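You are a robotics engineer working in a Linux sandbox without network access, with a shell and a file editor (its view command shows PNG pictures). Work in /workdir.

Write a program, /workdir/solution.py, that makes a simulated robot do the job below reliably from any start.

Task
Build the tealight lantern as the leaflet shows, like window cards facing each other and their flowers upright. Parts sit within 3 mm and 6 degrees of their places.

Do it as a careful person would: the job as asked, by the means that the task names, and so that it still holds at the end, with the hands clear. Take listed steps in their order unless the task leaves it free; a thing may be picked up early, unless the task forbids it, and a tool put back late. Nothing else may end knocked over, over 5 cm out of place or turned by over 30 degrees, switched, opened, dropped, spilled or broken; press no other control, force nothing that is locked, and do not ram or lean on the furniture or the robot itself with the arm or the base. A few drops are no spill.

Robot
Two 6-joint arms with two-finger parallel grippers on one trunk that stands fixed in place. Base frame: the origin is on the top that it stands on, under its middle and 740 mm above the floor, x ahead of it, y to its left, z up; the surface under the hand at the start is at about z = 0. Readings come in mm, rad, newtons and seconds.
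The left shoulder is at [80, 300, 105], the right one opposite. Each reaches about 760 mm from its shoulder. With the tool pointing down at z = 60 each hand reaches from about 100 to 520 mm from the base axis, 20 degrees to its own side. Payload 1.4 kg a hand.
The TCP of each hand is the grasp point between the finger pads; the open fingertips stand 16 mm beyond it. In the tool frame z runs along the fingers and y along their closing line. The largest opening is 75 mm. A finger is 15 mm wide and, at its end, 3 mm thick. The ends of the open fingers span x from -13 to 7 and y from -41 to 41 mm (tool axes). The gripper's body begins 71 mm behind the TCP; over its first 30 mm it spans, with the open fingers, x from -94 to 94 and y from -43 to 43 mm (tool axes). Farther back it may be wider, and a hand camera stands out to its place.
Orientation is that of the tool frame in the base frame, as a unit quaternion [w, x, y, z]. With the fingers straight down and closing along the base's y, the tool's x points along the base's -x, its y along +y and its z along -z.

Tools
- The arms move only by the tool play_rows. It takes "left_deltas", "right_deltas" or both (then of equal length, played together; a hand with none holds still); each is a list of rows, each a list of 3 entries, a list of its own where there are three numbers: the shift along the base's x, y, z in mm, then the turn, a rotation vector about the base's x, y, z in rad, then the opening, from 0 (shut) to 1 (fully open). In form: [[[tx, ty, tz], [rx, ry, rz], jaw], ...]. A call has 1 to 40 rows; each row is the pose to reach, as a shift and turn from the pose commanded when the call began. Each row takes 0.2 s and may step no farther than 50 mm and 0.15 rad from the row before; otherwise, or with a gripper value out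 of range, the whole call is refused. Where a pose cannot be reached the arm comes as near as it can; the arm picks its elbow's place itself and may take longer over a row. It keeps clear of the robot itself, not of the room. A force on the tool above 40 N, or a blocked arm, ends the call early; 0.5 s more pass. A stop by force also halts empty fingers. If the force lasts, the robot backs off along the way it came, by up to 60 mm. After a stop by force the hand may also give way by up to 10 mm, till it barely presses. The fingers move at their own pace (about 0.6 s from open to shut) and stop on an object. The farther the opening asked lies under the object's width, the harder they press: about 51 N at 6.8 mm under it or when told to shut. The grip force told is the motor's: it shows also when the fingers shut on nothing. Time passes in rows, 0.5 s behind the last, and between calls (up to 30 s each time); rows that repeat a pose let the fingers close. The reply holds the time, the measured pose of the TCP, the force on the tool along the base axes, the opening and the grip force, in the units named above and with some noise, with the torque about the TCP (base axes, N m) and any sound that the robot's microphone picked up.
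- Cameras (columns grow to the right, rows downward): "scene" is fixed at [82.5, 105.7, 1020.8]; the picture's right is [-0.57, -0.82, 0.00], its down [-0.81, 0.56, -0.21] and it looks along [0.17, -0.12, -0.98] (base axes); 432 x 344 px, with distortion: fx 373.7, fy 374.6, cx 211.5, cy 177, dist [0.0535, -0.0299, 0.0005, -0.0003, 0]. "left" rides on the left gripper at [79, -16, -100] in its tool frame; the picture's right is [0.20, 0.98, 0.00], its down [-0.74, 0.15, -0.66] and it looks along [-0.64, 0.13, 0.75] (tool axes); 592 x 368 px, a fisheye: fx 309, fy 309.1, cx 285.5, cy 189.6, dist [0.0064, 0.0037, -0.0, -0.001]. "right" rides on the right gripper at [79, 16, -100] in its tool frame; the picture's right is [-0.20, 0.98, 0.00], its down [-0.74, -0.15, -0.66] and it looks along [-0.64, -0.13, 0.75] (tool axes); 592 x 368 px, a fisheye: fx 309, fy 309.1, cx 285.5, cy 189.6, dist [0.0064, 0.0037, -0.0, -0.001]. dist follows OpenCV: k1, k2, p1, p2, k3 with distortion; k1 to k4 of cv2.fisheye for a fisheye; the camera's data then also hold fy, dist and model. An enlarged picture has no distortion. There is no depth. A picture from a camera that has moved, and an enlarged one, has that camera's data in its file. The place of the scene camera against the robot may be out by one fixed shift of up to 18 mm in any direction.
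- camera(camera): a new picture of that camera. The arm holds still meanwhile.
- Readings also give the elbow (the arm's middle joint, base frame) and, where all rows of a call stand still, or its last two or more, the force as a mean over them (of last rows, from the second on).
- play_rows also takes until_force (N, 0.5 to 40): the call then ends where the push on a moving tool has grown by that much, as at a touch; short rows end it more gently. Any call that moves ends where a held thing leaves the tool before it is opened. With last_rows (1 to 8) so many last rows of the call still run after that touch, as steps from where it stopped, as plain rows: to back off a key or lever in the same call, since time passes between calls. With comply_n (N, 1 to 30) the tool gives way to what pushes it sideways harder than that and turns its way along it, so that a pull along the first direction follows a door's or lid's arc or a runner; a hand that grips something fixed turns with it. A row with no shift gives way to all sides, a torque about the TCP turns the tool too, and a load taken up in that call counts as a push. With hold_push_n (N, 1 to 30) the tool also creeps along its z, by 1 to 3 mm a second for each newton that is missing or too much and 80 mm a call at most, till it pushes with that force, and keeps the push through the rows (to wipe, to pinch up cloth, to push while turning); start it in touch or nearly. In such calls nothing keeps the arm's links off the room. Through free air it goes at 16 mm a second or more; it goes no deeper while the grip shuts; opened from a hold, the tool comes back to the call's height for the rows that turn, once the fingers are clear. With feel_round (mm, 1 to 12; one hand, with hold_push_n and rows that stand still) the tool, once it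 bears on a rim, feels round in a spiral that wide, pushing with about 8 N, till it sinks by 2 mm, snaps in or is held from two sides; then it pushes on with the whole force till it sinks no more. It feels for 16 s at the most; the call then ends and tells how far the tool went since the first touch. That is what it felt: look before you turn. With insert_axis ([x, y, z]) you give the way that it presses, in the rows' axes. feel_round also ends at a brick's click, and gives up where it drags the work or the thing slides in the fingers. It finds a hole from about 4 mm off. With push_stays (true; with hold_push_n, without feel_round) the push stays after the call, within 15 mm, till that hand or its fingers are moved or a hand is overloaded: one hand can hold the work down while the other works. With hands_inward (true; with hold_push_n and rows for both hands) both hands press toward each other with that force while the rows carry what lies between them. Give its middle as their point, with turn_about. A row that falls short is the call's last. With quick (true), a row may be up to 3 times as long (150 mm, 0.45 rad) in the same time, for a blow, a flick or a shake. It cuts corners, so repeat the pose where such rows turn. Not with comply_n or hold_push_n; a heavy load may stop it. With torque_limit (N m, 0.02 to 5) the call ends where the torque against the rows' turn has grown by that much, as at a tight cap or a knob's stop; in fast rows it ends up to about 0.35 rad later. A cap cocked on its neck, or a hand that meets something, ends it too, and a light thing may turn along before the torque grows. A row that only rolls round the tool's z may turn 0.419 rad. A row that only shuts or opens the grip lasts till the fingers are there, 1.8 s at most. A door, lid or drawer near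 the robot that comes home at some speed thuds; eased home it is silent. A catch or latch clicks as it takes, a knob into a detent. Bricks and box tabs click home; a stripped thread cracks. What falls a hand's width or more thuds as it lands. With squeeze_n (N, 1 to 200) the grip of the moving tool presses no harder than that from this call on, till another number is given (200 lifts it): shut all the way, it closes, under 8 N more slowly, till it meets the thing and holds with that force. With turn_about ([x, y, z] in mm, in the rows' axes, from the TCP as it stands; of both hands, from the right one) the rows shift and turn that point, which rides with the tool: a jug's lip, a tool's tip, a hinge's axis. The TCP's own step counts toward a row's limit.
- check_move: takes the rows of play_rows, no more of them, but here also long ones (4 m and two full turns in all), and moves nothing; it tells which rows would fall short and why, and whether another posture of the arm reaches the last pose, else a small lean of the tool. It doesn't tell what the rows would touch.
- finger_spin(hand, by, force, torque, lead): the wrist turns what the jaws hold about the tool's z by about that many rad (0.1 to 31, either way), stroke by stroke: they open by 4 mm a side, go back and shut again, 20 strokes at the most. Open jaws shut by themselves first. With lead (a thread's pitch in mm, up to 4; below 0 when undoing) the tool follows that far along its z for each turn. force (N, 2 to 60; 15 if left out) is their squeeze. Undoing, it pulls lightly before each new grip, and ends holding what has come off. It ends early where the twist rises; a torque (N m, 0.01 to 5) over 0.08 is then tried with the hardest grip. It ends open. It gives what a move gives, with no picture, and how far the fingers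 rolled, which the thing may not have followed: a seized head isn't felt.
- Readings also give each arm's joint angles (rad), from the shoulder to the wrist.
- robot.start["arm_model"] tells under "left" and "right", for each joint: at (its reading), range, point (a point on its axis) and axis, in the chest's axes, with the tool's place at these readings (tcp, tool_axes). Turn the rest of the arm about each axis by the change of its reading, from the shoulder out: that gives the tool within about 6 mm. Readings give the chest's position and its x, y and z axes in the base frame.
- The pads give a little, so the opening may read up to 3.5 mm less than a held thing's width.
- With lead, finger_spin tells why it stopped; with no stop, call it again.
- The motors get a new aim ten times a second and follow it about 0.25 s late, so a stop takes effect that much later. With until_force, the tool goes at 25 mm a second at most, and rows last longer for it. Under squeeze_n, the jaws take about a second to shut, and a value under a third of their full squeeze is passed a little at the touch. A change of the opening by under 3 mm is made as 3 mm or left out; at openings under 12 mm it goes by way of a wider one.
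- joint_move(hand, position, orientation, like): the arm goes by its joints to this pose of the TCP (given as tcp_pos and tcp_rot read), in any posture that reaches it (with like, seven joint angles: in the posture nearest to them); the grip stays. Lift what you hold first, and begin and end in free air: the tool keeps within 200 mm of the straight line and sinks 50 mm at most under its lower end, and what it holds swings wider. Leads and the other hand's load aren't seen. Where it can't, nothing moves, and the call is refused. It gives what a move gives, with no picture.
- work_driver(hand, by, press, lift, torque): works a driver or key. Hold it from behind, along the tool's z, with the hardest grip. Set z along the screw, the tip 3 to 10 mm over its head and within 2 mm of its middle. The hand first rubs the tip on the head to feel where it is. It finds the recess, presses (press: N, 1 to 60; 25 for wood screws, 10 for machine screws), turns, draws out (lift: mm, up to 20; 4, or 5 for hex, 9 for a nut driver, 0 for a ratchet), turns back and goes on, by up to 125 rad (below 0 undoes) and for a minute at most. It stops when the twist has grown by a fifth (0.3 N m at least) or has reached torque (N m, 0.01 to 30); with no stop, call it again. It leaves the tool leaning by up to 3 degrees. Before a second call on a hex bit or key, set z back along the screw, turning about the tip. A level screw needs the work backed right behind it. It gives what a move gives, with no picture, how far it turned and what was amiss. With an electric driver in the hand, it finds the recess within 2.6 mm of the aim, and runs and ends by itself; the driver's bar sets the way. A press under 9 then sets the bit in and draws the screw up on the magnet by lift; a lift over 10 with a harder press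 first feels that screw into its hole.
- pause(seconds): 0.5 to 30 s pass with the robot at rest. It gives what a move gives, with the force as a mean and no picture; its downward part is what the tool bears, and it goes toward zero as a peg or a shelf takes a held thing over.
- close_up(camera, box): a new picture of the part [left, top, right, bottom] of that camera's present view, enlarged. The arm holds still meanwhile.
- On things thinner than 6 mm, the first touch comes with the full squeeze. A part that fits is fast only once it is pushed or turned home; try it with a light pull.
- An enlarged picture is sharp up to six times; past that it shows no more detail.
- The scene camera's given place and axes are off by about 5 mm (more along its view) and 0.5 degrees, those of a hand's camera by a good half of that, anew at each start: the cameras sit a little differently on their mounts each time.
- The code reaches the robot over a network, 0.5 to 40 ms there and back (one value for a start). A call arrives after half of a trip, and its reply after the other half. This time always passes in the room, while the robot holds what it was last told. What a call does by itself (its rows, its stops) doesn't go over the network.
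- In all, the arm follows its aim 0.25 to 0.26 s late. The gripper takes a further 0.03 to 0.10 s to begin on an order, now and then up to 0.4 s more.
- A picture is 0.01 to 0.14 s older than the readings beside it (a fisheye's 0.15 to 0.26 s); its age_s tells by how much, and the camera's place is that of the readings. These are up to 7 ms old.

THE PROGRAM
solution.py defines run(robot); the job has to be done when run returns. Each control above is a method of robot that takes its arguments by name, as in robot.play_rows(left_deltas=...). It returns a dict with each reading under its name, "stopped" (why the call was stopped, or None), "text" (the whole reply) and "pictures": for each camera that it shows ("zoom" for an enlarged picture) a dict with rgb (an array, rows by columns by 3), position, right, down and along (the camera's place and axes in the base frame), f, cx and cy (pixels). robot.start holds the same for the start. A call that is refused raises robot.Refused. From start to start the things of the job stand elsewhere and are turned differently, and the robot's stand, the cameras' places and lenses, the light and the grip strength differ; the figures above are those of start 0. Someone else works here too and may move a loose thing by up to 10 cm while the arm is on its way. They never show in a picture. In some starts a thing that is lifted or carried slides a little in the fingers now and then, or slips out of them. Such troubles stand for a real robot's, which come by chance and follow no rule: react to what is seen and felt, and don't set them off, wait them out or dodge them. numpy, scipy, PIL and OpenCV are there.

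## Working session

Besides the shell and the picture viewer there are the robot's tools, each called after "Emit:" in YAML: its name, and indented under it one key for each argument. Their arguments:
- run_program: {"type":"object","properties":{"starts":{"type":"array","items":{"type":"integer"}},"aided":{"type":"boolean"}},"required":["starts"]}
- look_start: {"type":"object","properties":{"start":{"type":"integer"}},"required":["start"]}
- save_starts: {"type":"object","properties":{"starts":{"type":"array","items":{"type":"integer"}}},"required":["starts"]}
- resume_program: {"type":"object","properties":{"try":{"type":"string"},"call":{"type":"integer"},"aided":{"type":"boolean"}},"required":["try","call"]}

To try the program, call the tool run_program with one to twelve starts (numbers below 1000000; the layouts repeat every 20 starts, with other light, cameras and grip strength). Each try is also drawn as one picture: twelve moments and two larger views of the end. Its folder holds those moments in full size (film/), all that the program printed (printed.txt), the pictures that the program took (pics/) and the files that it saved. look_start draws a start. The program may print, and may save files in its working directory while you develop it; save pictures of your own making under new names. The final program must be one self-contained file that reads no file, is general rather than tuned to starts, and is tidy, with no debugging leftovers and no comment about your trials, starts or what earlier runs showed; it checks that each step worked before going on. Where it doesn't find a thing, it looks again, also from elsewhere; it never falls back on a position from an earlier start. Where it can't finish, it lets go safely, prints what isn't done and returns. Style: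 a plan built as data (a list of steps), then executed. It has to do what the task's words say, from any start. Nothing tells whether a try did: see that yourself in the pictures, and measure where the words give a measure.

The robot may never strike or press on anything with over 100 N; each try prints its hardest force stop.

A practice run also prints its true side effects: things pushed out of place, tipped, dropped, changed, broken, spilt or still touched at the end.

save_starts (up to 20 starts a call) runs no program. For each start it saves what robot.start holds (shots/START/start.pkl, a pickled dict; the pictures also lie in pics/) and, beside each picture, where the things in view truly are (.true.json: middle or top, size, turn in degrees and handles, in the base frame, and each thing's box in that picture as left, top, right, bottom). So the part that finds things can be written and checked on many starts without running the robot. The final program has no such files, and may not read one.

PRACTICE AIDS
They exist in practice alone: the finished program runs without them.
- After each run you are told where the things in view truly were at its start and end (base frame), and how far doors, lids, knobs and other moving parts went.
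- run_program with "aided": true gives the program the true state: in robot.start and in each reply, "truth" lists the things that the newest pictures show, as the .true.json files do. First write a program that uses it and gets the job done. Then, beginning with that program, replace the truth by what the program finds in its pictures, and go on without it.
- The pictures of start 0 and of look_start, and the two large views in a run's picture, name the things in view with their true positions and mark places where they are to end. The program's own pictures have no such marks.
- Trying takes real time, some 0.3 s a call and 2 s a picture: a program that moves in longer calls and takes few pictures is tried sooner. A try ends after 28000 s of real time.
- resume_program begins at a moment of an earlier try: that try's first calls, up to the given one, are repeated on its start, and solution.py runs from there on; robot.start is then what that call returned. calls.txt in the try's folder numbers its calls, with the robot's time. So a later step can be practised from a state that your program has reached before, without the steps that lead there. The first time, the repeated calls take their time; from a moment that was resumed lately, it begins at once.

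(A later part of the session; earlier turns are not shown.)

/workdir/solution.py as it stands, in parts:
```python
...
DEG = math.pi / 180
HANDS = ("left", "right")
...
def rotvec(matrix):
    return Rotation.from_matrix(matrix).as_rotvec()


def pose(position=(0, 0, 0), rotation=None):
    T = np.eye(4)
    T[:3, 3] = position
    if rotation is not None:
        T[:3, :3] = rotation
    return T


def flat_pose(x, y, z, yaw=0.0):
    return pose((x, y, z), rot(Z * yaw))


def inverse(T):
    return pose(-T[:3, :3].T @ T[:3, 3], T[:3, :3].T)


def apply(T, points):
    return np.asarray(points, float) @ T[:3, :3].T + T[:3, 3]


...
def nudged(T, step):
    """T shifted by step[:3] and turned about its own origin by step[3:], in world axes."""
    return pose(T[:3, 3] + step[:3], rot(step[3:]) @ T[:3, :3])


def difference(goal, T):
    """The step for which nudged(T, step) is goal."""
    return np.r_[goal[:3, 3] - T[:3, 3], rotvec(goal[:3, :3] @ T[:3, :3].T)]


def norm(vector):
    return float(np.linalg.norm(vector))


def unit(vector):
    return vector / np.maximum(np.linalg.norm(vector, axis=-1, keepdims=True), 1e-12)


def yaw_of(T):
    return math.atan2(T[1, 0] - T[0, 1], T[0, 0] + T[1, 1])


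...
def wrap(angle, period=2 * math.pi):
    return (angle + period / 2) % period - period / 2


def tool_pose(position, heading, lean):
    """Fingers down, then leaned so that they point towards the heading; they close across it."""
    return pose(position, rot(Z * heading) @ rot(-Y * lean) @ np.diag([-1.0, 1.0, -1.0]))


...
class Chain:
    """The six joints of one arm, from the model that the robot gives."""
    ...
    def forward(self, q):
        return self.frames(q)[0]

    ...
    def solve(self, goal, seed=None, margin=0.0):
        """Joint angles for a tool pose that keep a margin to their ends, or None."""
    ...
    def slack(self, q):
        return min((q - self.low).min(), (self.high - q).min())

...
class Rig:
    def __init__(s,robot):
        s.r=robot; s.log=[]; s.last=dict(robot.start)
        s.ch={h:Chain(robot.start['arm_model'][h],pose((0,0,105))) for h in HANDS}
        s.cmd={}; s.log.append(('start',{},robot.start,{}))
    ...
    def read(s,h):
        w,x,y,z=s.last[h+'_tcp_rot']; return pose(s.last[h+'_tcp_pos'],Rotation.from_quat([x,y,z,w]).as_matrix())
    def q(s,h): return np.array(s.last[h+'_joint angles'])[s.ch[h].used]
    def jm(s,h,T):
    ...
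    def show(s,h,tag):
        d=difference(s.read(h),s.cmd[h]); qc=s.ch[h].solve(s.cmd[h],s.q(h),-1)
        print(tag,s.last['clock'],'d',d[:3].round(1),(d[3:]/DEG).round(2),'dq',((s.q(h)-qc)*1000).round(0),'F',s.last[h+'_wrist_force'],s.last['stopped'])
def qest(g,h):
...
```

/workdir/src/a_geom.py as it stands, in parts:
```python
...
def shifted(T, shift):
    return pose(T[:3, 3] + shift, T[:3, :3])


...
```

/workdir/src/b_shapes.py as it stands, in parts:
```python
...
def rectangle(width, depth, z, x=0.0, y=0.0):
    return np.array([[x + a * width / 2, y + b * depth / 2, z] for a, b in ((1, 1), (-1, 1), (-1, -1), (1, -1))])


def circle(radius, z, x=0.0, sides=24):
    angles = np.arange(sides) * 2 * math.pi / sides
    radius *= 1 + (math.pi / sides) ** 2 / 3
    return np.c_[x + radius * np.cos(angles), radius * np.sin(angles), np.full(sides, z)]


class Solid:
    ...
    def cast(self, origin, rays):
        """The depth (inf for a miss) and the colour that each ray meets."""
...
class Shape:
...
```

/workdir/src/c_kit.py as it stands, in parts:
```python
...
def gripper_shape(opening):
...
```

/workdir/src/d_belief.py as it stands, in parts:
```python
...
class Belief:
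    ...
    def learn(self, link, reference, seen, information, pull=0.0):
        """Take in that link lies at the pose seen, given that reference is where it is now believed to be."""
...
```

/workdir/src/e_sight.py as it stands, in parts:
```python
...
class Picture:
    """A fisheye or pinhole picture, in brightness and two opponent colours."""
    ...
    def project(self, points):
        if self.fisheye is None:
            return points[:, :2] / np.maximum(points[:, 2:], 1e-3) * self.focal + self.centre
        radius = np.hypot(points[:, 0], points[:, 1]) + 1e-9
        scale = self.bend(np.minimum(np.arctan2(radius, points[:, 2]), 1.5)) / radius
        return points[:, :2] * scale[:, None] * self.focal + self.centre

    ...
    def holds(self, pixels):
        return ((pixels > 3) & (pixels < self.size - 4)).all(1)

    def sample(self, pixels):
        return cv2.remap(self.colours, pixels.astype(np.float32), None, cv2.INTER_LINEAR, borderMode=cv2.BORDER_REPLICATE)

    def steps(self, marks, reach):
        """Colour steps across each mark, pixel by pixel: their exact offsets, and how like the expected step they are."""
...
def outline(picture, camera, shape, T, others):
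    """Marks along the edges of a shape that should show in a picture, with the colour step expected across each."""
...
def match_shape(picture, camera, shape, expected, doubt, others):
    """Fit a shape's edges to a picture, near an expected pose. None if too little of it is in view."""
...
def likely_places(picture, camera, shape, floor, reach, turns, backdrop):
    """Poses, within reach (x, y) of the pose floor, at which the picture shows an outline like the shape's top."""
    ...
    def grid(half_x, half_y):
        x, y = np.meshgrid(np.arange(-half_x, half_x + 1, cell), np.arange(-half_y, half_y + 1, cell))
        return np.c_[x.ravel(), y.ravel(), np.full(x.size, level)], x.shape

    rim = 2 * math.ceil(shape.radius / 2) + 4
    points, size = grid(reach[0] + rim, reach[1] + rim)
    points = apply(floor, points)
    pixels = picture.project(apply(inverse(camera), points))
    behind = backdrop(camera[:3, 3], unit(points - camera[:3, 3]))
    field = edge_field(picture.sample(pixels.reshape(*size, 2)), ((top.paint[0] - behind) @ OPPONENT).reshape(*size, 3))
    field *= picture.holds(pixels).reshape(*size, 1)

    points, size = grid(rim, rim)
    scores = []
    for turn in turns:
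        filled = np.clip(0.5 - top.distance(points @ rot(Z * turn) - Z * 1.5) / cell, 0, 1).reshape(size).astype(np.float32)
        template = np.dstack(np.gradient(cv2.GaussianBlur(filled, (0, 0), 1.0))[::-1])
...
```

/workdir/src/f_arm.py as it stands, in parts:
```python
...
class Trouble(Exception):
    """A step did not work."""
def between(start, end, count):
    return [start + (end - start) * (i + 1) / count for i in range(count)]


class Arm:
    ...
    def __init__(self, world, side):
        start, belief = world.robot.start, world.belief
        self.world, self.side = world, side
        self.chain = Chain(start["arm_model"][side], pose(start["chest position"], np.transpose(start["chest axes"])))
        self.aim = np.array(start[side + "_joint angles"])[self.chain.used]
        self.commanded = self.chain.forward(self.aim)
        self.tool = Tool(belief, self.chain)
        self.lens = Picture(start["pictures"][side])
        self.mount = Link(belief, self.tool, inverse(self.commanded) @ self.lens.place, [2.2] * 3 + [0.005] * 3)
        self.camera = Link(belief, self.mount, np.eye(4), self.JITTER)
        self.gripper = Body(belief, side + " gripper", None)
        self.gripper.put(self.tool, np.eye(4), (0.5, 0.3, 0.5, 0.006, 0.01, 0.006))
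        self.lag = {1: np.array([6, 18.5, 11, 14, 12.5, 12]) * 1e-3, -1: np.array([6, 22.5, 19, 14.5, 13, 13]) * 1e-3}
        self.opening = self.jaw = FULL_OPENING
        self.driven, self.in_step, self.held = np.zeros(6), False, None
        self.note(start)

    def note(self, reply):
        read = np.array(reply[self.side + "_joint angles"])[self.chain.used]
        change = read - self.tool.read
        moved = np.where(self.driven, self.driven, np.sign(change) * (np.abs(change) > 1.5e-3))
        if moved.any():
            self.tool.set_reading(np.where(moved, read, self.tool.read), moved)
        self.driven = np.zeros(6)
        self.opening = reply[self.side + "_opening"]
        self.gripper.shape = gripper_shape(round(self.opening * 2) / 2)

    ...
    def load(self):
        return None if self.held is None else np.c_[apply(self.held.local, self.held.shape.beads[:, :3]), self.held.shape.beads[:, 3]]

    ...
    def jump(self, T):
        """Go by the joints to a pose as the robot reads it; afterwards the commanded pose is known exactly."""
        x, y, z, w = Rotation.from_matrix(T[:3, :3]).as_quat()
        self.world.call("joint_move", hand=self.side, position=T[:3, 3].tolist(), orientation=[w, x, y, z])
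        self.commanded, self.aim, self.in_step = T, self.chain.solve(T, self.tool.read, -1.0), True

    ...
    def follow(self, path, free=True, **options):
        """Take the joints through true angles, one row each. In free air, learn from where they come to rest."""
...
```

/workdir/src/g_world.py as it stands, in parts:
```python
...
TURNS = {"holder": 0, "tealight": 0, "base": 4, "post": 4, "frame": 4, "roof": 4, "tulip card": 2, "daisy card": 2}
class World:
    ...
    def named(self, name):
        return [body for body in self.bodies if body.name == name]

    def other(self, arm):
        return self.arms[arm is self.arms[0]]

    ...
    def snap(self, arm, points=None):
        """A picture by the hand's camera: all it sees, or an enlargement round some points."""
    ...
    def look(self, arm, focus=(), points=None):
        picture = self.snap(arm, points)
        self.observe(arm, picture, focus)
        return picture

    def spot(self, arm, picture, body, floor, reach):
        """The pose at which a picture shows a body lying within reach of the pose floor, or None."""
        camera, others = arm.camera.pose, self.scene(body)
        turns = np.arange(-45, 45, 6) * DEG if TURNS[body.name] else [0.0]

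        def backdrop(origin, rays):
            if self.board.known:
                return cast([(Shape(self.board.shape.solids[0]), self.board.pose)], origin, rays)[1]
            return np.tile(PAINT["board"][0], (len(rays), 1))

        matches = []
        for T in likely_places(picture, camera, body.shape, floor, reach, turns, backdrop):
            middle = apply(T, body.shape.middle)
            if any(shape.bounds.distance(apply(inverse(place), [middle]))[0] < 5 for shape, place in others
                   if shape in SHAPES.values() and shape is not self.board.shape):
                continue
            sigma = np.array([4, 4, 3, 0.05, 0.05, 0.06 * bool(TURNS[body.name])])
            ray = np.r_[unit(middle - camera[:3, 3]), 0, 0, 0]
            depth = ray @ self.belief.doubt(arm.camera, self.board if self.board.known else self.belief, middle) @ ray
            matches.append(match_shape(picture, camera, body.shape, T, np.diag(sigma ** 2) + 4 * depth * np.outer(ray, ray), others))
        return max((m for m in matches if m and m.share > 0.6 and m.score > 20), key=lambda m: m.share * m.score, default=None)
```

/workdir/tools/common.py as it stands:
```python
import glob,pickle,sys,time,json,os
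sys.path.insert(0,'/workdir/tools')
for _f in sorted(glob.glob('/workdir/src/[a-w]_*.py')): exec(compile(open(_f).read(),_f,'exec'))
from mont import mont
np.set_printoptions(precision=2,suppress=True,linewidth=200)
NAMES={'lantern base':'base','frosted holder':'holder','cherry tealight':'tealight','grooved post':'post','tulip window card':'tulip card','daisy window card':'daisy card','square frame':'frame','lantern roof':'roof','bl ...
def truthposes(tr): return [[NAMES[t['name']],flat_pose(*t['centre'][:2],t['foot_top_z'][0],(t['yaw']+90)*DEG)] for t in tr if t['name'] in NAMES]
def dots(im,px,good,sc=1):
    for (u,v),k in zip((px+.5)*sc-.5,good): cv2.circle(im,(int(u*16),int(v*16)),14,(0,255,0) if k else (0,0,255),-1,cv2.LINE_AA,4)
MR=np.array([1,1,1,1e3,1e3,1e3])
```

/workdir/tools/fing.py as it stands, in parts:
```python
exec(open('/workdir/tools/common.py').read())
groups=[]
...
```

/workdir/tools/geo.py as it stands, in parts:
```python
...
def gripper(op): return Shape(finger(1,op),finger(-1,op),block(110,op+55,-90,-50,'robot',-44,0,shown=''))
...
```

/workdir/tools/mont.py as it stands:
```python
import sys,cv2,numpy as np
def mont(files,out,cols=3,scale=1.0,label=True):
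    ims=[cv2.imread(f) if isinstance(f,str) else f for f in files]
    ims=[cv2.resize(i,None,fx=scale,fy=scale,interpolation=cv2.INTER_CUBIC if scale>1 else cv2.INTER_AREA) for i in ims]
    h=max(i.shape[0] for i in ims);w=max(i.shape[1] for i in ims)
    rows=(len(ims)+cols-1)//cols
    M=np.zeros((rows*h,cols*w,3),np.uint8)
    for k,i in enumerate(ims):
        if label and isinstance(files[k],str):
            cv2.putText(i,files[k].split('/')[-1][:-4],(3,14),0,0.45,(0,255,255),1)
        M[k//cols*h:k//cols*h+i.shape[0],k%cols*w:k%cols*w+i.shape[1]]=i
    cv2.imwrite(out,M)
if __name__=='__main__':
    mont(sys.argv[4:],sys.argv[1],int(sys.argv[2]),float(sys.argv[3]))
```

```bash
cd /workdir && cat > src/h_route.py <<'E'

# ---------------------------------------------------------------- getting about

LEVERS = np.array([350, 350, 300, 220, 180, 90.0])
SAFE_GAP = 16.0


def sphere_gaps(spheres, others):
    return (cdist(spheres[:, :3], others[:, :3]) - others[:, 3]).min(1) - spheres[:, 3]


def clearance(arm, path, opening, load, scene, keep_off=None):
    """For each posture of a path, the least gap to a scene, to the arm's own upper part and to the spheres keep_off."""
    postures = [arm.spheres(joints, opening, load) for joints in path]
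    spheres = np.vstack(postures)
    gaps = np.min([shape.distance(apply(inverse(T), spheres[:, :3])) for shape, T in scene], axis=0) - spheres[:, 3]
    if keep_off is not None:
        gaps = np.minimum(gaps, sphere_gaps(spheres, keep_off) - 15)
    column = [(*arm.chain.points[0][:2], z, 50) for z in (30, 90)]
    own = [sphere_gaps(posture[:-17], np.vstack([posture[-17:-11], column])).min() + 10 for posture in postures]
    return np.minimum(gaps.reshape(len(path), -1).min(1), own)


def obstacles(world, *without):
    return world.scene(*without, *[arm.gripper for arm in world.arms], *[arm.held for arm in world.arms])


def occupied(arm):
    return arm.spheres(arm.tool.joints, arm.opening, arm.load)


def steps_between(start, end, length):
    return between(start, end, int(norm((end - start) * LEVERS) / length) + 1)


def route(arm, goal):
    """Corners of a free way in joint space, found on a growing random road map."""
    start, chance = arm.tool.joints, np.random.default_rng(0)
    gaps = functools.partial(clearance, arm, opening=max(arm.opening, arm.jaw), load=arm.load, scene=obstacles(arm.world),
                             keep_off=occupied(arm.world.other(arm)))
    nodes, checked, end_gaps = [start, goal], {}, gaps([start, goal])

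    def is_free(a, b):
        if (a, b) not in checked:
            path = np.array(steps_between(nodes[a], nodes[b], 12))
            needed = (end_gaps - 3 + 0.1 * cdist(path * LEVERS, np.array(nodes[:2]) * LEVERS)).min(1)
            checked[a, b] = checked[b, a] = (gaps(path) >= np.minimum(needed, SAFE_GAP)).all()
        return checked[a, b]

    for scatter in (0.08, 0.15, 0.25, 0.35, 0.5):
        for _ in range(50):
            node = start + np.clip(chance.uniform(-0.2, 1.2), 0, 1) * (goal - start) + scatter * chance.standard_normal(6)
            if arm.chain.slack(node - arm.tool.offset.value) > 0.03 and gaps([node])[0] > SAFE_GAP + 4:
                nodes.append(node)
        costs = cdist(np.array(nodes) * LEVERS, np.array(nodes) * LEVERS) + 15
        for _ in range(60):
            for pair in (pair for pair, free in checked.items() if not free):
                costs[pair] = np.inf
            previous, way = dijkstra(costs, indices=1, return_predecessors=True)[1], [0]
            while previous[way[-1]] >= 0:
                way.append(previous[way[-1]])
            if len(way) == 1:
                break
            if all(is_free(a, b) for a, b in zip(way, way[1:])):
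                return [nodes[i] for i in way]
    raise Trouble(f"no free way for the {arm.side} arm")


def travel(arm, goal):
    """Take the arm through free air to true joint angles."""
    if not arm.in_step:
        arm.jump(arm.chain.forward(arm.tool.read))
    if norm((goal - arm.tool.joints) * LEVERS) < 3:
        return
    corners, path = route(arm, goal), []
    for start, end in zip(corners, corners[1:]):
        path += steps_between(start, end, 28) + [end]
    if not arm.follow(path):
        raise Trouble(f"the {arm.side} arm was stopped on its way")


def resting_pose(arm):
    x, y, _ = arm.chain.points[0]
    return tool_pose((x + 280, y + np.sign(y) * 30, 215), 0, 25 * DEG)


def park(arm):
    travel(arm, arm.tool.solve(resting_pose(arm)))


def vantages(arm, points, distances, prefer=lambda way: 0.0, keep_off=None, scene=None):
    """True joint angles from which the hand's camera sees some points well, the best first."""
    world, middle, found = arm.world, np.mean(points, axis=0), []
    scene = world.scene(arm.gripper) if scene is None else scene
    keep_off = occupied(world.other(arm)) if keep_off is None else keep_off
    solid, mount = obstacles(world), arm.mount.local
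    for heading, lean, aside, distance in itertools.product(range(-160, 161, 20), (5, 20, 35, 50), (20, 32), distances):
        way = tool_pose((0, 0, 0), heading * DEG, (lean + aside) * DEG)[:3, 2]
        T = tool_pose(middle - distance * way, heading * DEG, lean * DEG) @ pose(-mount[:3, 3])
        joints = arm.tool.solve(T, margin=0.06) if T[2, 3] > 100 else None
        if joints is not None and clearance(arm, [joints], FULL_OPENING, None, solid, keep_off)[0] > SAFE_GAP + 4:
            eye = (T @ mount)[:3, 3]
            depth = cast(scene + [(gripper_shape(FULL_OPENING), T)], eye, unit(points - eye))[0]
            seen = (depth > np.linalg.norm(points - eye, axis=1) - 2) & arm.lens.holds(arm.lens.project(apply(inverse(T @ mount), points)))
            found.append((seen.mean() + prefer(way) - distance / 1000 - norm((joints - arm.tool.joints) * LEVERS) / 4000, joints))
    return [joints for _, joints in sorted(found, key=lambda entry: -entry[0])]

E
cat > src/i_find.py <<'E'

# ---------------------------------------------------------------- finding the things

SEEN = 0.55


def is_seen(body):
    return body.known and (body.share or 0) > SEEN


def overview_poses(arm):
    x, y, _ = arm.chain.points[0]
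    side = np.sign(y)
    return [tool_pose((x + ahead, y + side * out, height), -side * heading * DEG, lean * DEG) for ahead, out, height, heading, lean in
            ((240, -10, 215, 75, 16), (170, -40, 230, 50, 20), (280, 40, 230, 95, 22), (200, -120, 215, 60, 14))]


def find_base(world, arm):
    """Find the base from afar, which also tells how far off this arm's readings are."""
    for T in overview_poses(arm):
        arm.follow(steps_between(arm.tool.joints, arm.tool.solve(T, margin=-0.1), 35))
        picture = world.snap(arm)
        world.fit(arm, picture, arm.gripper)
        found = world.spot(arm, picture, world.base, pose((300, 0, BOARD_TOP)), (160, 260))
        if found:
            if not world.base.known:
                lay_out(world, flat_pose(*found.pose[:2, 3], BOARD_TOP, wrap(yaw_of(found.pose), math.pi / 2)))
            learn_match(world, arm, world.base, found)
            world.observe(arm, picture)
            return picture
    raise Trouble("the base is not to be seen")


def lay_out(world, base):
    """Expect the board round the base, and a post or a card in each of its stands."""
    world.board.put(world.belief, base @ inverse(BASE_ON_BOARD), (30, 30, 0.01, 1e-5, 1e-5, 0.1))
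    world.base.put(world.board, BASE_ON_BOARD, LYING, LYING)
    world.leaflet.put(world.board, np.eye(4))
    for name, stands, play in (("post", POST_STANDS, (0.3, 0.3, 0.1, 0.01, 0.01, 0.03)),
                               ("tulip card", CARD_STANDS, (0.5, 0.7, 0.1, 0.002, 0.025, 0.01))):
        for place in stands:
            world.add(name).put(world.board, flat_pose(*place, STAND_FLOOR), play, play)


def learn_match(world, arm, body, found):
    """Take in a match, whichever of the body's like sides it has turned forward."""
    turn = yaw_of(inverse(found.pose) @ body.pose)
    turn -= wrap(turn, 2 * math.pi / TURNS[body.name]) if TURNS[body.name] else 0
    world.belief.learn(body, arm.camera, found.pose @ flat_pose(0, 0, 0, turn), found.information, found.pull)
    body.share = found.share


def spot_loose(world, arm, picture, body):
    """Search a picture for a loose part, on and round the board."""
    found = world.spot(arm, picture, body, world.board.pose @ pose(Z * BOARD_TOP), (220, 470))
    if not found:
        return False
    local = inverse(world.board.pose) @ found.pose
    local = flat_pose(*local[:2, 3], BOARD_TOP, yaw_of(local))
    play = 2 * LYING * (1, 1, 1, 1, 1, bool(TURNS[body.name]))
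    if (np.abs(local[:2, 3]) > world.board.shape.high[:2] - 8).any():
        play = play + (0, 0, 2, 0.05, 0.05, 0)
    body.put(world.board, local, 3 * play, play)
    learn_match(world, arm, body, found)
    return True


def look_round(world, arm, focus=()):
    """Take a wide look, and search it for each loose part that is not where it was."""
    picture = world.look(arm, focus)
    for body in world.loose:
        if not body.known or body.parent is world.board and body.share is not None and body.share < (SEEN if body in focus else 0.3):
            spot_loose(world, arm, picture, body)
    return picture


def find_loose(world, body):
    """Look for a loose part from one place after another, first round where it was last."""
    places = [(x, y, BOARD_TOP) for x in (90, -70) for y in (0, 290, -290, 140, -140)]
    if body.known:
        last = apply(inverse(world.board.pose), body.pose[:3, 3]) * (1, 1, 0) + Z * BOARD_TOP
        places = sorted([last] + places, key=lambda place: norm(place - last))
    body.known = False
    for place in places:
        points = apply(world.board.pose, place + rectangle(110, 110, 20))
        arm = min(world.arms, key=lambda arm: norm(arm.chain.points[0] - points.mean(0)))
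        for joints in vantages(arm, points, (260, 320))[:1]:
            arm.jaw = FULL_OPENING
            travel(arm, joints)
            look_round(world, arm)
        if body.known:
            return
    raise Trouble(f"the {body.name} is not to be seen")


def sort_cards(world, arm, cards):
    """Tell the pink tulip cards from the green daisy cards."""
    border = np.array([(0, y, z) for y in (-33, -15, 0, 15, 33) for z in (87, 90)] + [(0, y, z) for y in (-33, 33) for z in (60, 70, 80)])
    points = np.vstack([apply(card.pose, border) for card in cards])
    for joints in vantages(arm, points, (220, 280), lambda way: min(abs(way[0]), 0.5))[:12:4]:
        travel(arm, joints)
        picture, camera = look_round(world, arm), arm.camera.pose
        for card in list(cards):
            rays = apply(card.pose, border) - camera[:3, 3]
            pixels = picture.project(rays @ camera[:3, :3])
            free = cast(world.scene(card), camera[:3, 3], unit(rays))[0] > np.linalg.norm(rays, axis=1)
            green = picture.sample(pixels[None])[0, free & picture.holds(pixels), 2]
            if len(green) > 4 and not -25 < np.median(green) < 12:
                card.name = "daisy card" if np.median(green) > 0 else "tulip card"
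                card.shape = SHAPES[card.name]
                cards.remove(card)
        if not cards:
            return
    raise Trouble("the window cards cannot be told apart")


def survey(world):
    for arm in world.arms:
        arm.jump(resting_pose(arm))
    for arm in world.arms:
        picture = find_base(world, arm)
        for body in world.loose:
            if not body.known:
                spot_loose(world, arm, picture, body)
    cards = world.named("tulip card")
    for arm in world.arms:
        sort_cards(world, arm, [card for card in cards if card.local[1, 3] * arm.chain.points[0][1] > 0])
    for body in world.loose:
        if not body.known:
            find_loose(world, body)

E
cat > src/x_dev.py <<'E'

# ==== DEV ONLY
import os, pickle, time, traceback
np.set_printoptions(precision=2, suppress=True, linewidth=220)
MR = np.array([1, 1, 1, 1e3, 1e3, 1e3])
class Dev:
    n = 0; clock = 0; log = []; out = None; pics = 0
def say(*a):
    if Dev.out is None: Dev.out = open('dev.txt', 'w')
    print('%d %.0fs' % (Dev.n, Dev.clock), *a, file=Dev.out, flush=True)
class Spy:
    def __init__(s, robot): s.r = robot; s.start = robot.start; s.Refused = robot.Refused
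    def __getattr__(s, name):
        def f(**k):
            Dev.n += 1
            r = getattr(s.r, name)(**k); Dev.clock = r.get('clock', Dev.clock); Dev.last = r
            if name in ('camera', 'close_up'): Dev.pics += 1
            else: Dev.reply = r
            odd = [x for x in r if x not in s.start and x not in ('stopped', 'text', 'pictures', 'truth') and 'mean' not in x]
            if r.get('stopped') or odd and name not in ('camera', 'close_up'): say('  !', name, r.get('stopped'), [(x, r[x]) for x in odd])
            return r
        return f
_observe = World.observe
def observe(self, arm, picture, focus=()):
    _observe(self, arm, picture, focus)
    if os.environ.get('FAKE'): return
    im = np.clip(picture.colours @ np.linalg.inv(OPPONENT), 0, 255).astype(np.uint8)[:, :, ::-1].copy()
    for b in self.bodies:
        if b.known and len(b.shape.edges) and b.share is not None:
            m = outline(picture, arm.camera.pose, b.shape, b.pose, self.scene(b))
            if not len(m.lines): continue
            o, q = picture.steps(m, 3); g = (q * (np.abs(o) < 1.5)).max(1) > .3
            for (u, v), k in zip(m.pixels, g): cv2.circle(im, (int(u * 16), int(v * 16)), 12, (0, 255, 0) if k else (0, 0, 255), -1, cv2.LINE_AA, 4)
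    cv2.imwrite('o%03d.jpg' % Dev.n, im[::-1, ::-1], [cv2.IMWRITE_JPEG_QUALITY, 88])
    say('  look', arm.side[0], ' '.join('%s%s:%d' % ('*' * (b in focus), b.name[:3], 100 * b.share) for b in self.bodies if b.known and len(b.shape.edges) and b.share is not None))
World.observe = observe
def dump(world):
    for b in world.bodies:
        if b.known and len(b.shape.edges):
            M = inverse(world.board.pose) @ b.pose if b is not world.board else b.pose
            say('  at', b.name, M[:3, 3], rotvec(M[:3, :3]) / DEG)
E
cat > src/x_exp4.py <<'E'
def run(robot):
    t=time.process_time(); world=World(Spy(robot))
    try: survey(world)
    except Exception: say(traceback.format_exc())
    dump(world); say('cpu',time.process_time()-t,'pics',Dev.pics)
E
cat > tools/build.sh <<'E'
#!/bin/bash
# build.sh [extra files]
cd /workdir; cat src/[a-w]_*.py "$@" > solution.py; python -m py_compile solution.py && wc -l solution.py
E
chmod +x tools/build.sh
cat > tools/fake.py <<'E'
# a kinematic stand-in with ray-cast pictures, to catch plain bugs
import os; os.environ['FAKE']='1'
exec(open('/workdir/tools/common.py').read())
class Fake:
    class Refused(Exception): pass
    def __init__(s,n):
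        s.start=pickle.load(open(f'/workdir/shots/{n}/start.pkl','rb')); th={}
        for c in('scene','left','right'):
            for t in json.load(open(f'/workdir/shots/{n}/pics/000_{c}.true.json'))['things']: th[t['name']]=t
        P=dict((k,T) for k,T in truthposes(th.values())); B=P['board']; P['base']=B@BASE_ON_BOARD; P['frame'][2,3]=8
        s.things=[[k,T] for k,T in P.items() if k!='post' and 'card' not in k]+[['post',B@flat_pose(*p,10)] for p in POST_STANDS]+[['tulip card' if p[0]<-50 else 'daisy card',B@flat_pose(*p,10)] for p in CARD_STANDS]
        s.ch={h:Chain(s.start['arm_model'][h],pose((0,0,105))) for h in HANDS}
        s.q={h:np.array(s.start[h+'_joint angles'])[s.ch[h].used] for h in HANDS}; s.cmd={h:s.ch[h].forward(s.q[h]) for h in HANDS}
        s.M={h:inverse(s.cmd[h])@Picture(s.start['pictures'][h]).place for h in HANDS}; s.op={h:75. for h in HANDS}; s.t=0; s.held={}
    def reply(s):
        r=dict(stopped=None,clock=s.t,text='')
        for h in HANDS: r[h+'_joint angles']=list(np.insert(s.q[h],2,0).round(4)); r[h+'_opening']=s.op[h]; r[h+'_wrist_force']=[0,0,0]; r[h+'_grasp_force']=0
        return r
    def to(s,h,T):
        q=s.ch[h].solve(T,s.q[h],-1)
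        if s.ch[h].slack(q)<0: print('LIMIT',h,q)
        s.q[h]=np.clip(s.q[h],q-np.array([6,18.5,11,14,12.5,12])*1e-3,q+np.array([6,22.5,19,14.5,13,13])*1e-3)
        if h in s.held: s.held[h][0][1]=s.ch[h].forward(s.q[h])@s.held[h][1]
    def joint_move(s,hand,position,orientation):
        w,x,y,z=orientation; s.cmd[hand]=pose(position,Rotation.from_quat([x,y,z,w]).as_matrix()); s.to(hand,s.cmd[hand]); s.t+=2; return s.reply()
    def play_rows(s,**k):
        for h in HANDS:
            T=s.cmd[h]
            for d,r,j in k.get(h+'_deltas',[]):
                N=nudged(s.cmd[h],np.r_[d,r]); e=difference(N,T); assert norm(e[:3])<50 and norm(e[3:])<.15; T=N; s.to(h,T); s.t+=.2
                if h in s.held and j*75>s.op[h]: del s.held[h]
                if h not in s.held:
                    s.op[h]=j*75; F=s.ch[h].forward(s.q[h])
                    for t in s.things:
                        wd={'holder':50,'tealight':37,'post':16,'frame':21,'roof':22.4}.get(t[0],2)
                        if j*75<wd and t[0] not in('base','board') and SHAPES[t[0]].bounds.distance(apply(inverse(t[1])@F,[(0,0,12)]))[0]<2 and h not in s.held: s.held[h]=(t,inverse(F)@t[1]); s.op[h]=wd
            s.cmd[h]=T
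        s.t+=.5; return s.reply()
    def pause(s,seconds): return s.reply()
    def render(s,h,p):
        C=s.ch[h].forward(s.q[h])@s.M[h]; H,W=p['rgb'].shape[:2]; u,v=np.meshgrid(np.arange(W),np.arange(H))
        rays=Picture(p).rays(np.c_[u.ravel(),v.ravel()].astype(float))@C[:3,:3].T
        sc=[(gripper_shape(s.op[g]),s.ch[g].forward(s.q[g])) for g in HANDS]+[(SHAPES[k],T) for k,T in s.things]
        return dict(p,rgb=np.vstack([cast(sc,C[:3,3],r)[1] for r in np.array_split(rays,16)]).reshape(H,W,3).astype(np.uint8))
    def camera(s,camera): return dict(pictures={camera:s.render(camera,s.start['pictures'][camera])})
    def close_up(s,camera,box):
        p=dict(s.start['pictures'][camera]); l,t,r,b=box; R=Picture(p).rays(np.array([[l,(t+b)/2],[r,(t+b)/2],[(l+r)/2,t],[(l+r)/2,b]],float)); R=R[:,:2]/R[:,2:]
        f=400/max(R[1,0]-R[0,0],R[3,1]-R[2,1]); p.update(model=None,f=f,fy=f,cx=200-f*(R[0,0]+R[1,0])/2,cy=200-f*(R[2,1]+R[3,1])/2,rgb=np.zeros((400,400,3),np.uint8))
        return dict(pictures={'zoom':s.render(camera,p)})
if __name__=='__main__':
    os.makedirs('/tmp/fake',exist_ok=True); os.chdir('/tmp/fake')
    exec(compile(open('/workdir/solution.py').read(),'/workdir/solution.py','exec')); run(Fake(int(sys.argv[1]))); print(open('dev.txt').read())
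E
export OMP_NUM_THREADS=1 OPENBLAS_NUM_THREADS=1; tools/build.sh src/x_dev.py src/x_exp4.py && time python tools/fake.py 1
```

```text
1195 solution.py
LIMIT left [ 0.01 -0.07  1.51  1.56  1.33 -1.05]
LIMIT left [ 0.02 -0.07  1.5   1.6   1.31 -1.17]
LIMIT left [ 0.04 -0.06  1.49  1.64  1.29 -1.28]
LIMIT left [ 0.04 -0.06  1.49  1.64  1.29 -1.28]
LIMIT left [ 0.04 -0.06  1.49  1.64  1.29 -1.28]
LIMIT left [ 0.06 -0.12  1.53  1.62  1.31 -1.19]
LIMIT left [ 0.07 -0.18  1.57  1.59  1.33 -1.1 ]
LIMIT left [ 0.11 -0.26  1.61  1.58  1.34 -0.95]
LIMIT left [ 0.15 -0.33  1.65  1.56  1.35 -0.8 ]
LIMIT left [ 0.18 -0.4   1.69  1.55  1.36 -0.65]
LIMIT left [ 0.18 -0.4   1.69  1.55  1.36 -0.65]
LIMIT left [ 0.18 -0.4   1.69  1.55  1.36 -0.65]
6 9s Traceback (most recent call last):
  File "/workdir/solution.py", line 1193, in run
    try: survey(world)
         ~~~~~~^^^^^^^
  File "/workdir/solution.py", line 1139, in survey
    picture = find_base(world, arm)
  File "/workdir/solution.py", line 1039, in find_base
    arm.follow(steps_between(arm.tool.joints, arm.tool.solve(T, margin=-0.1), 35))
               ~~~~~~~~~~~~~^^^^^^^^^^^^^^^^^^^^^^^^^^^^^^^^^^^^^^^^^^^^^^^^^^^^^
  File "/workdir/solution.py", line 944, in steps_between
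    return between(start, end, int(norm((end - start) * LEVERS) / length) + 1)
                                         ~~~~^~~~~~~
TypeError: unsupported operand type(s) for -: 'NoneType' and 'float'

6 9s cpu 3.8086454519999995 pics 2

real	0m4.479s
user	0m4.255s
sys	0m0.147s
```

```bash
cd /workdir && wc -l src/*.py | tail -20; export OMP_NUM_THREADS=1 OPENBLAS_NUM_THREADS=1; python - <<'E'
exec(open('/workdir/tools/common.py').read())
st=pickle.load(open('shots/0/start.pkl','rb')); ch=Chain(st['arm_model']['left'],pose((0,0,105)))
for xy in((300,290),(380,290),(220,290),(170,220),(200,330)):
  for hd in(-30,-50,-70,-90):
    o=[]
    for ln in(0,10,20,30,40):
        zs=[z for z in range(100,400,10) if ch.solve(tool_pose((*xy,z),hd*DEG,ln*DEG),None,.04) is not None]; o.append(max(zs,default=0))
    print(xy,hd,o)
E
```

```text
  132 src/a_geom.py
  119 src/b_shapes.py
   65 src/c_kit.py
  161 src/d_belief.py
  211 src/e_sight.py
  121 src/f_arm.py
  102 src/g_world.py
  107 src/h_route.py
  131 src/i_find.py
   41 src/x_dev.py
   63 src/x_exp1.py
   42 src/x_exp2.py
   33 src/x_exp3.py
    5 src/x_exp4.py
   27 src/x_rig.py
 1360 total
(300, 290) -30 [160, 200, 230, 270, 310]
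(300, 290) -50 [170, 190, 210, 240, 260]
(300, 290) -70 [170, 180, 190, 190, 190]
(300, 290) -90 [160, 160, 160, 140, 120]
(380, 290) -30 [150, 190, 230, 280, 320]
(380, 290) -50 [150, 180, 210, 240, 280]
(380, 290) -70 [160, 170, 190, 200, 210]
(380, 290) -90 [160, 160, 150, 140, 130]
(220, 290) -30 [160, 180, 210, 240, 260]
(220, 290) -50 [150, 170, 190, 200, 190]
(220, 290) -70 [150, 160, 160, 150, 130]
(220, 290) -90 [150, 140, 130, 120, 0]
(170, 220) -30 [150, 170, 200, 240, 280]
(170, 220) -50 [150, 170, 200, 230, 260]
(170, 220) -70 [150, 170, 190, 200, 200]
(170, 220) -90 [140, 160, 160, 160, 130]
(200, 330) -30 [150, 170, 180, 190, 180]
(200, 330) -50 [150, 150, 160, 150, 130]
(200, 330) -70 [140, 140, 130, 110, 0]
(200, 330) -90 [130, 120, 110, 0, 0]
```

```bash
cd /workdir && python - <<'E'
s=open('src/i_find.py').read()
a=s.index('def overview_poses'); b=s.index('def find_base')
s=s[:a]+'''def overviews(arm):
    """Postures high over everything that look down towards the middle of the table."""
    x, y, _ = arm.chain.points[0]
    side = np.sign(y)
    for ahead, inward, heading in ((150, 80, 55), (230, 0, 60), (120, 140, 35), (150, 150, 70)):
        postures = (arm.tool.solve(tool_pose((x + ahead, y - side * inward, 200), -side * heading * DEG, lean * DEG), margin=0.03)
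                    for lean in range(10, 45, 3))
        yield from itertools.islice((joints for joints in postures if joints is not None), 1)


'''+s[b:]
s=s.replace('''    for T in overview_poses(arm):
        arm.follow(steps_between(arm.tool.joints, arm.tool.solve(T, margin=-0.1), 35))''','''    for joints in overviews(arm):
        arm.follow(steps_between(arm.tool.joints, joints, 35))''')
open('src/i_find.py','w').write(s)
E
export OMP_NUM_THREADS=1 OPENBLAS_NUM_THREADS=1; tools/build.sh src/x_dev.py src/x_exp4.py && time python tools/fake.py 1
```

```text
1198 solution.py
10 14s Traceback (most recent call last):
  File "/workdir/solution.py", line 1196, in run
    try: survey(world)
         ~~~~~~^^^^^^^
  File "/workdir/solution.py", line 1142, in survey
    picture = find_base(world, arm)
  File "/workdir/solution.py", line 1052, in find_base
    raise Trouble("the base is not to be seen")
Trouble: the base is not to be seen

10 14s cpu 7.934221018000001 pics 4

real	0m8.464s
user	0m8.307s
sys	0m0.152s
```

```bash
cd /workdir && export OMP_NUM_THREADS=1 OPENBLAS_NUM_THREADS=1; cat > /tmp/t.py <<'E'
__name__='x'
exec(open('/workdir/tools/fake.py').read())
w=World(Fake(1)); arm=w.arms[0]; arm.jump(resting_pose(arm))
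j=next(overviews(arm)); arm.follow(steps_between(arm.tool.joints,j,35)); print(arm.tool.pose)
p=w.snap(arm); w.fit(arm,p,arm.gripper); print(arm.gripper.share, arm.mount.error.value)
cv2.imwrite('/workdir/pics/m.png',np.clip(p.colours@np.linalg.inv(OPPONENT),0,255)[:,:,::-1])
for T in likely_places(p,arm.camera.pose,w.base.shape,pose((300,0,8)),(160,260),np.arange(-45,45,6)*DEG,lambda o,r:np.tile(PAINT['board'][0],(len(r),1))):
    m=match_shape(p,arm.camera.pose,w.base.shape,T,np.diag(np.array([4,4,3,.05,.05,.06])**2),w.scene(w.base)); print(T[:3,3],yaw_of(T),m and (m.score,m.share))
E
python /tmp/t.py
```

```text
[[ -0.56   0.82   0.13 210.  ]
 [  0.8    0.57  -0.18 219.6 ]
 [ -0.23   0.    -0.97 200.01]
 [  0.     0.     0.     1.  ]]
0.7375892018676851 [-0.22  0.18 -0.39 -0.   -0.   -0.  ]
[314.  80.   8.] 0.05235987755982989 (np.float64(77.0000000016828), np.float64(0.5661764706006088))
[334.  80.   8.] 0.05235987755982989 (np.float64(23.95996561144283), np.float64(0.18430742778032946))
[314.  60.   8.] 0.05235987755982989 (np.float64(77.0000000004033), np.float64(0.5703703703733578))
[310.  -4.   8.] -0.05235987755982989 (np.float64(28.927750782195115), np.float64(0.3110510836795174))[ WARN:0@1.627] global loadsave.cpp:1063 imwrite_ Unsupported depth image for selected encoder is fallbacked to CV_8U.
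```

View /workdir/pics/m.png

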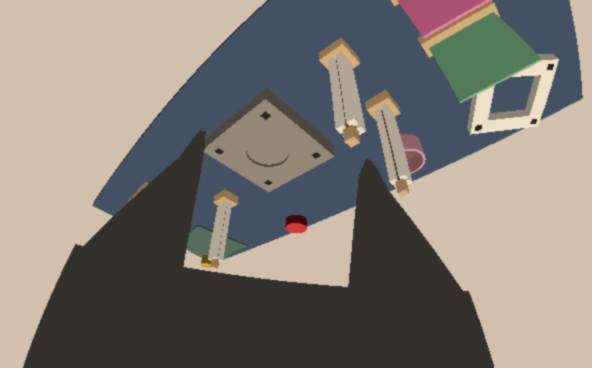

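```bash
cd /workdir && export OMP_NUM_THREADS=1 OPENBLAS_NUM_THREADS=1; cat >> /tmp/t.py <<'E'
T=[T for k,T in w.robot.things if k=='base'][0]
m=outline(p,arm.camera.pose,w.base.shape,T,w.scene(w.base)); o,q=p.steps(m,3); g=(q*(np.abs(o)<1.5)).max(1)>.3
im=cv2.resize(np.clip(p.colours@np.linalg.inv(OPPONENT),0,255).astype(np.uint8)[:,:,::-1],None,fx=5,fy=5); dots(im,m.pixels,g,5); cv2.imwrite('/workdir/pics/m.png',im[400:1000,950:1750]); print(g.mean(),T[:3,3])
E
python /tmp/t.py | tail -1
```

```text
0.15671641791044777 [315.  76.   8.][ WARN:0@2.001] global loadsave.cpp:1063 imwrite_ Unsupported depth image for selected encoder is fallbacked to CV_8U.
```

View /workdir/pics/m.png

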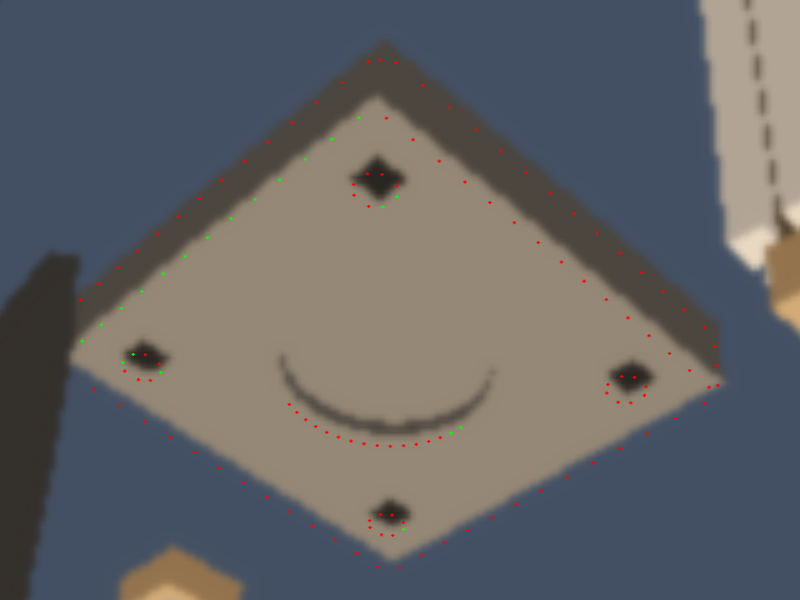

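```bash
cd /workdir && export OMP_NUM_THREADS=1 OPENBLAS_NUM_THREADS=1; sed -i 's/^m=outline(p,arm.camera.pose,w.base.shape,T/mm=match_shape(p,arm.camera.pose,w.base.shape,T,np.diag(np.array([4,4,3,.05,.05,.06])**2),w.scene(w.base)); T=mm.pose; print(mm.share)\n&/' /tmp/t.py; echo "print(np.c_[m.lines,m.contrast,q.max(1)][~g][::6])" >> /tmp/t.py; python /tmp/t.py 2>&1| tail -14
```

```text
[314.  60.   8.] 0.05235987755982989 (np.float64(77.0000000004033), np.float64(0.5703703703733578))
[310.  -4.   8.] -0.05235987755982989 (np.float64(28.927750782195115), np.float64(0.3110510836795174))
0.5704008601242858
0.5703703703703704 [313.93  78.17   6.15]
[[   3.     56.67    5.4    -1.3     0.  ]
 [   3.     56.67    5.4    -1.3     0.  ]
 [   3.     56.67    5.4    -1.3     0.  ]
 [   4.     56.67    5.4    -1.3     0.  ]
 [   4.     56.67    5.4    -1.3     0.  ]
 [   5.    121.67   22.5     0.65    0.  ]
 [   5.    121.67   22.5     0.65    0.  ]
 [   6.    121.67   22.5     0.65    0.  ]
 [   6.    121.67   22.5     0.65    0.  ]
 [   9.   -121.67  -22.5    -0.65    0.  ]]
```

View /workdir/pics/m.png

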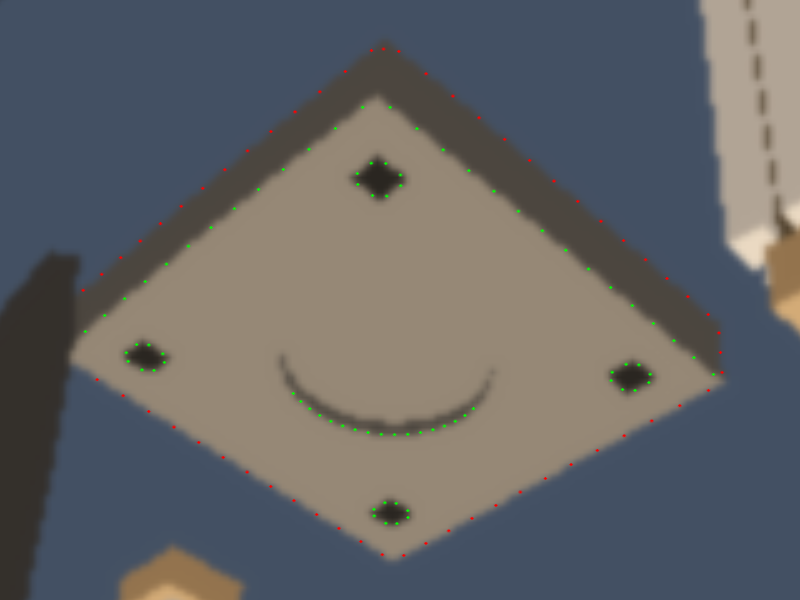

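```bash
cd /workdir && python - <<'E'
s=open('src/g_world.py').read()
a=s.index("        camera, others = arm.camera.pose"); b=s.index("            middle = apply(T, body.shape.middle)")
s=s[:a]+'''        camera, matches = arm.camera.pose, []
        backdrop = [(Shape(self.board.shape.solids[0]), shifted(floor, -Z * BOARD_TOP))]
        others = self.scene(body) + ([] if self.board.known else backdrop)
        turns = np.arange(-45, 45, 6) * DEG if TURNS[body.name] else [0.0]
        for T in likely_places(picture, camera, body.shape, floor, reach, turns, backdrop):
'''+s[b:]
open('src/g_world.py','w').write(s)
s=open('src/e_sight.py').read()
s=s.replace("behind = backdrop(camera[:3, 3], unit(points - camera[:3, 3]))","behind = cast(backdrop, camera[:3, 3], unit(points - camera[:3, 3]))[1]")
open('src/e_sight.py','w').write(s)
E
export OMP_NUM_THREADS=1 OPENBLAS_NUM_THREADS=1; tools/build.sh src/x_dev.py src/x_exp4.py && time python tools/fake.py 1
```

```text
1193 solution.py
10 17s   at base [-34.94  -0.1    7.99] [0.   0.01 0.02]
10 17s   at board [350.16  75.14  -0.  ] [-0.    0.   -0.14]
10 17s   at holder [ 84.01 124.8    8.24] [-0.03  0.05  0.  ]
10 17s   at tealight [ 131.48 -103.98    7.89] [ 0.01 -0.02 -0.  ]
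10 17s   at frame [ 82.13 282.03   7.89] [  0.    -0.02 -27.11]
10 17s   at roof [  81.09 -296.91    8.14] [-0.03  0.1   4.8 ]
10 17s   at post [  4.96 140.01  10.  ] [0.02 0.06 0.39]
10 17s   at post [-75.02 139.94  10.02] [-0.04 -0.11  0.5 ]
10 17s   at post [ -75.08 -140.13    9.99] [-0.02  0.09 -0.18]
10 17s   at post [   5.03 -140.07   10.  ] [-0.05  0.11  0.78]
10 17s   at daisy card [-35. 255.  10.] [0. 0. 0.]
10 17s   at tulip card [-99.95 254.94  10.  ] [ 0.05 -0.19 -0.2 ]
10 17s   at tulip card [ -99.92 -255.11    9.98] [ 0.03 -0.05  0.11]
10 17s   at daisy card [ -35. -255.   10.] [0. 0. 0.]
10 17s cpu 11.531319108 pics 4

real	0m11.994s
user	0m11.821s
sys	0m0.176s
```

Emit:
run_program:
  starts: [10,13,6]

```text
start 10: the program ran to its end; ended at 22 s after 10 calls; force stops 0; side effects: none; picture: runs/008_start10/film.png
truly, at the start (base frame, mm): lantern base middle [312.0, 110.0, 18.0], turned -89.0 degrees; frosted holder middle [461.0, 218.0, 21.0], turned 109.0 degrees; cherry tealight middle [478.0, 113.0, 17.0], turned 58.0 degrees; grooved post middle [270.0, 249.0, 70.0], turned -89.0 degrees; grooved post middle [350.0, 251.0, 70.0], turned -89.0 degrees; grooved post middle [274.0, -31.0, 70.0], turned -89.0 degrees; grooved post middle [354.0, -29.0, 70.0], turned -89.0 degrees; tulip window card middle [243.0, 364.0, 57.0], turned -89.0 degrees; tulip window card middle [252.0, -146.0, 57.0], turned -89.0 degrees; daisy window card middle [308.0, 365.0, 57.0], turned -89.0 degrees; daisy window card middle [317.0, -145.0, 57.0], turned -89.0 degrees; square frame middle [507.0, 403.0, 14.0], turned 9.0 degrees; lantern roof middle [436.0, -219.0, 39.0], turned 3.0 degrees; blue project board middle [347.0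, 111.0, 11.0], turned -89.0 degrees; leaflet middle [633.0, 106.0, 133.0], turned -89.0 degrees
truly, at the end (base frame, mm): lantern base middle [312.0, 110.0, 18.0], turned -89.0 degrees; frosted holder middle [461.0, 218.0, 21.0], turned 109.0 degrees; cherry tealight middle [478.0, 113.0, 17.0], turned 58.0 degrees; grooved post middle [270.0, 249.0, 70.0], turned -89.0 degrees; grooved post middle [350.0, 251.0, 70.0], turned -89.0 degrees; grooved post middle [274.0, -31.0, 70.0], turned -89.0 degrees; grooved post middle [354.0, -29.0, 70.0], turned -89.0 degrees; tulip window card middle [243.0, 364.0, 57.0], turned -89.0 degrees; tulip window card middle [252.0, -146.0, 57.0], turned -89.0 degrees; daisy window card middle [308.0, 365.0, 57.0], turned -89.0 degrees; daisy window card middle [317.0, -145.0, 57.0], turned -89.0 degrees; square frame middle [507.0, 403.0, 14.0], turned 9.0 degrees; lantern roof middle [436.0, -219.0, 39.0], turned 3.0 degrees; blue project board middle [347.0, 111.0, 11.0], turned -89.0 degrees

start 13: the program ran to its end; ended at 26 s after 10 calls; force stops 0; side effects: none; picture: runs/008_start13/film.png
truly, at the start (base frame, mm): lantern base middle [309.0, -96.0, 18.0], turned -90.0 degrees; frosted holder middle [416.0, -55.0, 21.0], turned 177.0 degrees; cherry tealight middle [418.0, -201.0, 17.0], turned 157.0 degrees; grooved post middle [270.0, 45.0, 70.0], turned -90.0 degrees; grooved post middle [350.0, 44.0, 70.0], turned -90.0 degrees; grooved post middle [268.0, -235.0, 70.0], turned -90.0 degrees; grooved post middle [348.0, -236.0, 70.0], turned -90.0 degrees; tulip window card middle [247.0, 160.0, 57.0], turned -90.0 degrees; tulip window card middle [243.0, -350.0, 57.0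], turned -90.0 degrees; daisy window card middle [312.0, 159.0, 57.0], turned -90.0 degrees; daisy window card middle [308.0, -351.0, 57.0], turned -90.0 degrees; square frame middle [444.0, 186.0, 15.0], turned 72.0 degrees; lantern roof middle [480.0, -401.0, 39.0], turned 33.0 degrees; blue project board middle [344.0, -96.0, 11.0], turned -90.0 degrees; leaflet middle [625.0, -30.0, 133.0], turned -90.0 degrees
truly, at the end (base frame, mm): lantern base middle [309.0, -96.0, 18.0], turned -90.0 degrees; frosted holder middle [416.0, -55.0, 21.0], turned 177.0 degrees; cherry tealight middle [418.0, -201.0, 17.0], turned 157.0 degrees; grooved post middle [270.0, 45.0, 70.0], turned -90.0 degrees; grooved post middle [350.0, 44.0, 70.0], turned -90.0 degrees; grooved post middle [268.0, -235.0, 70.0], turned -90.0 degrees; grooved post middle [348.0, -236.0, 70.0], turned -90.0 degrees; tulip window card middle [247.0, 160.0, 57.0], turned -90.0 degrees; tulip window card middle [243.0, -350.0, 57.0], turned -90.0 degrees; daisy window card middle [312.0, 159.0, 57.0], turned -90.0 degrees; daisy window card middle [308.0, -351.0, 57.0], turned -90.0 degrees; square frame middle [444.0, 186.0, 15.0], turned 72.0 degrees; lantern roof middle [480.0, -401.0, 39.0], turned 33.0 degrees; blue project board middle [344.0, -96.0, 11.0], turned -90.0 degrees

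start 6: the program ran to its end; ended at 25 s after 10 calls; force stops 0; side effects: none; picture: runs/008_start6/film.png
truly, at the start (base frame, mm): lantern base middle [316.0, 54.0, 18.0], turned -91.0 degrees; frosted holder middle [482.0, 137.0, 21.0], turned 77.0 degrees; cherry tealight middle [345.0, 147.0, 17.0], turned 80.0 degrees; grooved post middle [278.0, 195.0, 70.0], turned -91.0 degrees; grooved post middle [358.0, 193.0, 70.0], turned -91.0 degrees; grooved post middle [273.0, -85.0, 70.0], turned -91.0 degrees; grooved post middle [353.0, -87.0, 70.0], turned -91.0 degrees; tulip window card middle [256.0, 310.0, 57.0], turned -91.0 degrees; tulip window card middle [247.0, -200.0, 57.0], turned -91.0 degrees; daisy window card middle [321.0, 309.0, 57.0], turned -91.0 degrees; daisy window card middle [312.0, -201.0, 57.0], turned -91.0 degrees; square frame middle [431.0, 370.0, 15.0], turned -107.0 degrees; lantern roof middle [437.0, -279.0, 39.0], turned -178.0 degrees; blue project board middle [351.0, 53.0, 11.0], turned -91.0 degrees; leaflet middle [633.0, 101.0, 133.0], turned -89.0 degrees
truly, at the end (base frame, mm): lantern base middle [316.0, 54.0, 18.0], turned -91.0 degrees; frosted holder middle [482.0, 137.0, 21.0], turned 77.0 degrees; cherry tealight middle [345.0, 147.0, 17.0], turned 80.0 degrees; grooved post middle [278.0, 195.0, 70.0], turned -91.0 degrees; grooved post middle [358.0, 193.0, 70.0], turned -91.0 degrees; grooved post middle [273.0, -85.0, 70.0], turned -91.0 degrees; grooved post middle [353.0, -87.0, 70.0], turned -91.0 degrees; tulip window card middle [256.0, 310.0, 57.0], turned -91.0 degrees; tulip window card middle [247.0, -200.0, 57.0], turned -91.0 degrees; daisy window card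 middle [321.0, 309.0, 57.0], turned -91.0 degrees; daisy window card middle [312.0, -201.0, 57.0], turned -91.0 degrees; square frame middle [431.0, 370.0, 15.0], turned -107.0 degrees; lantern roof middle [437.0, -279.0, 39.0], turned -178.0 degrees; blue project board middle [351.0, 53.0, 11.0], turned -91.0 degrees
```

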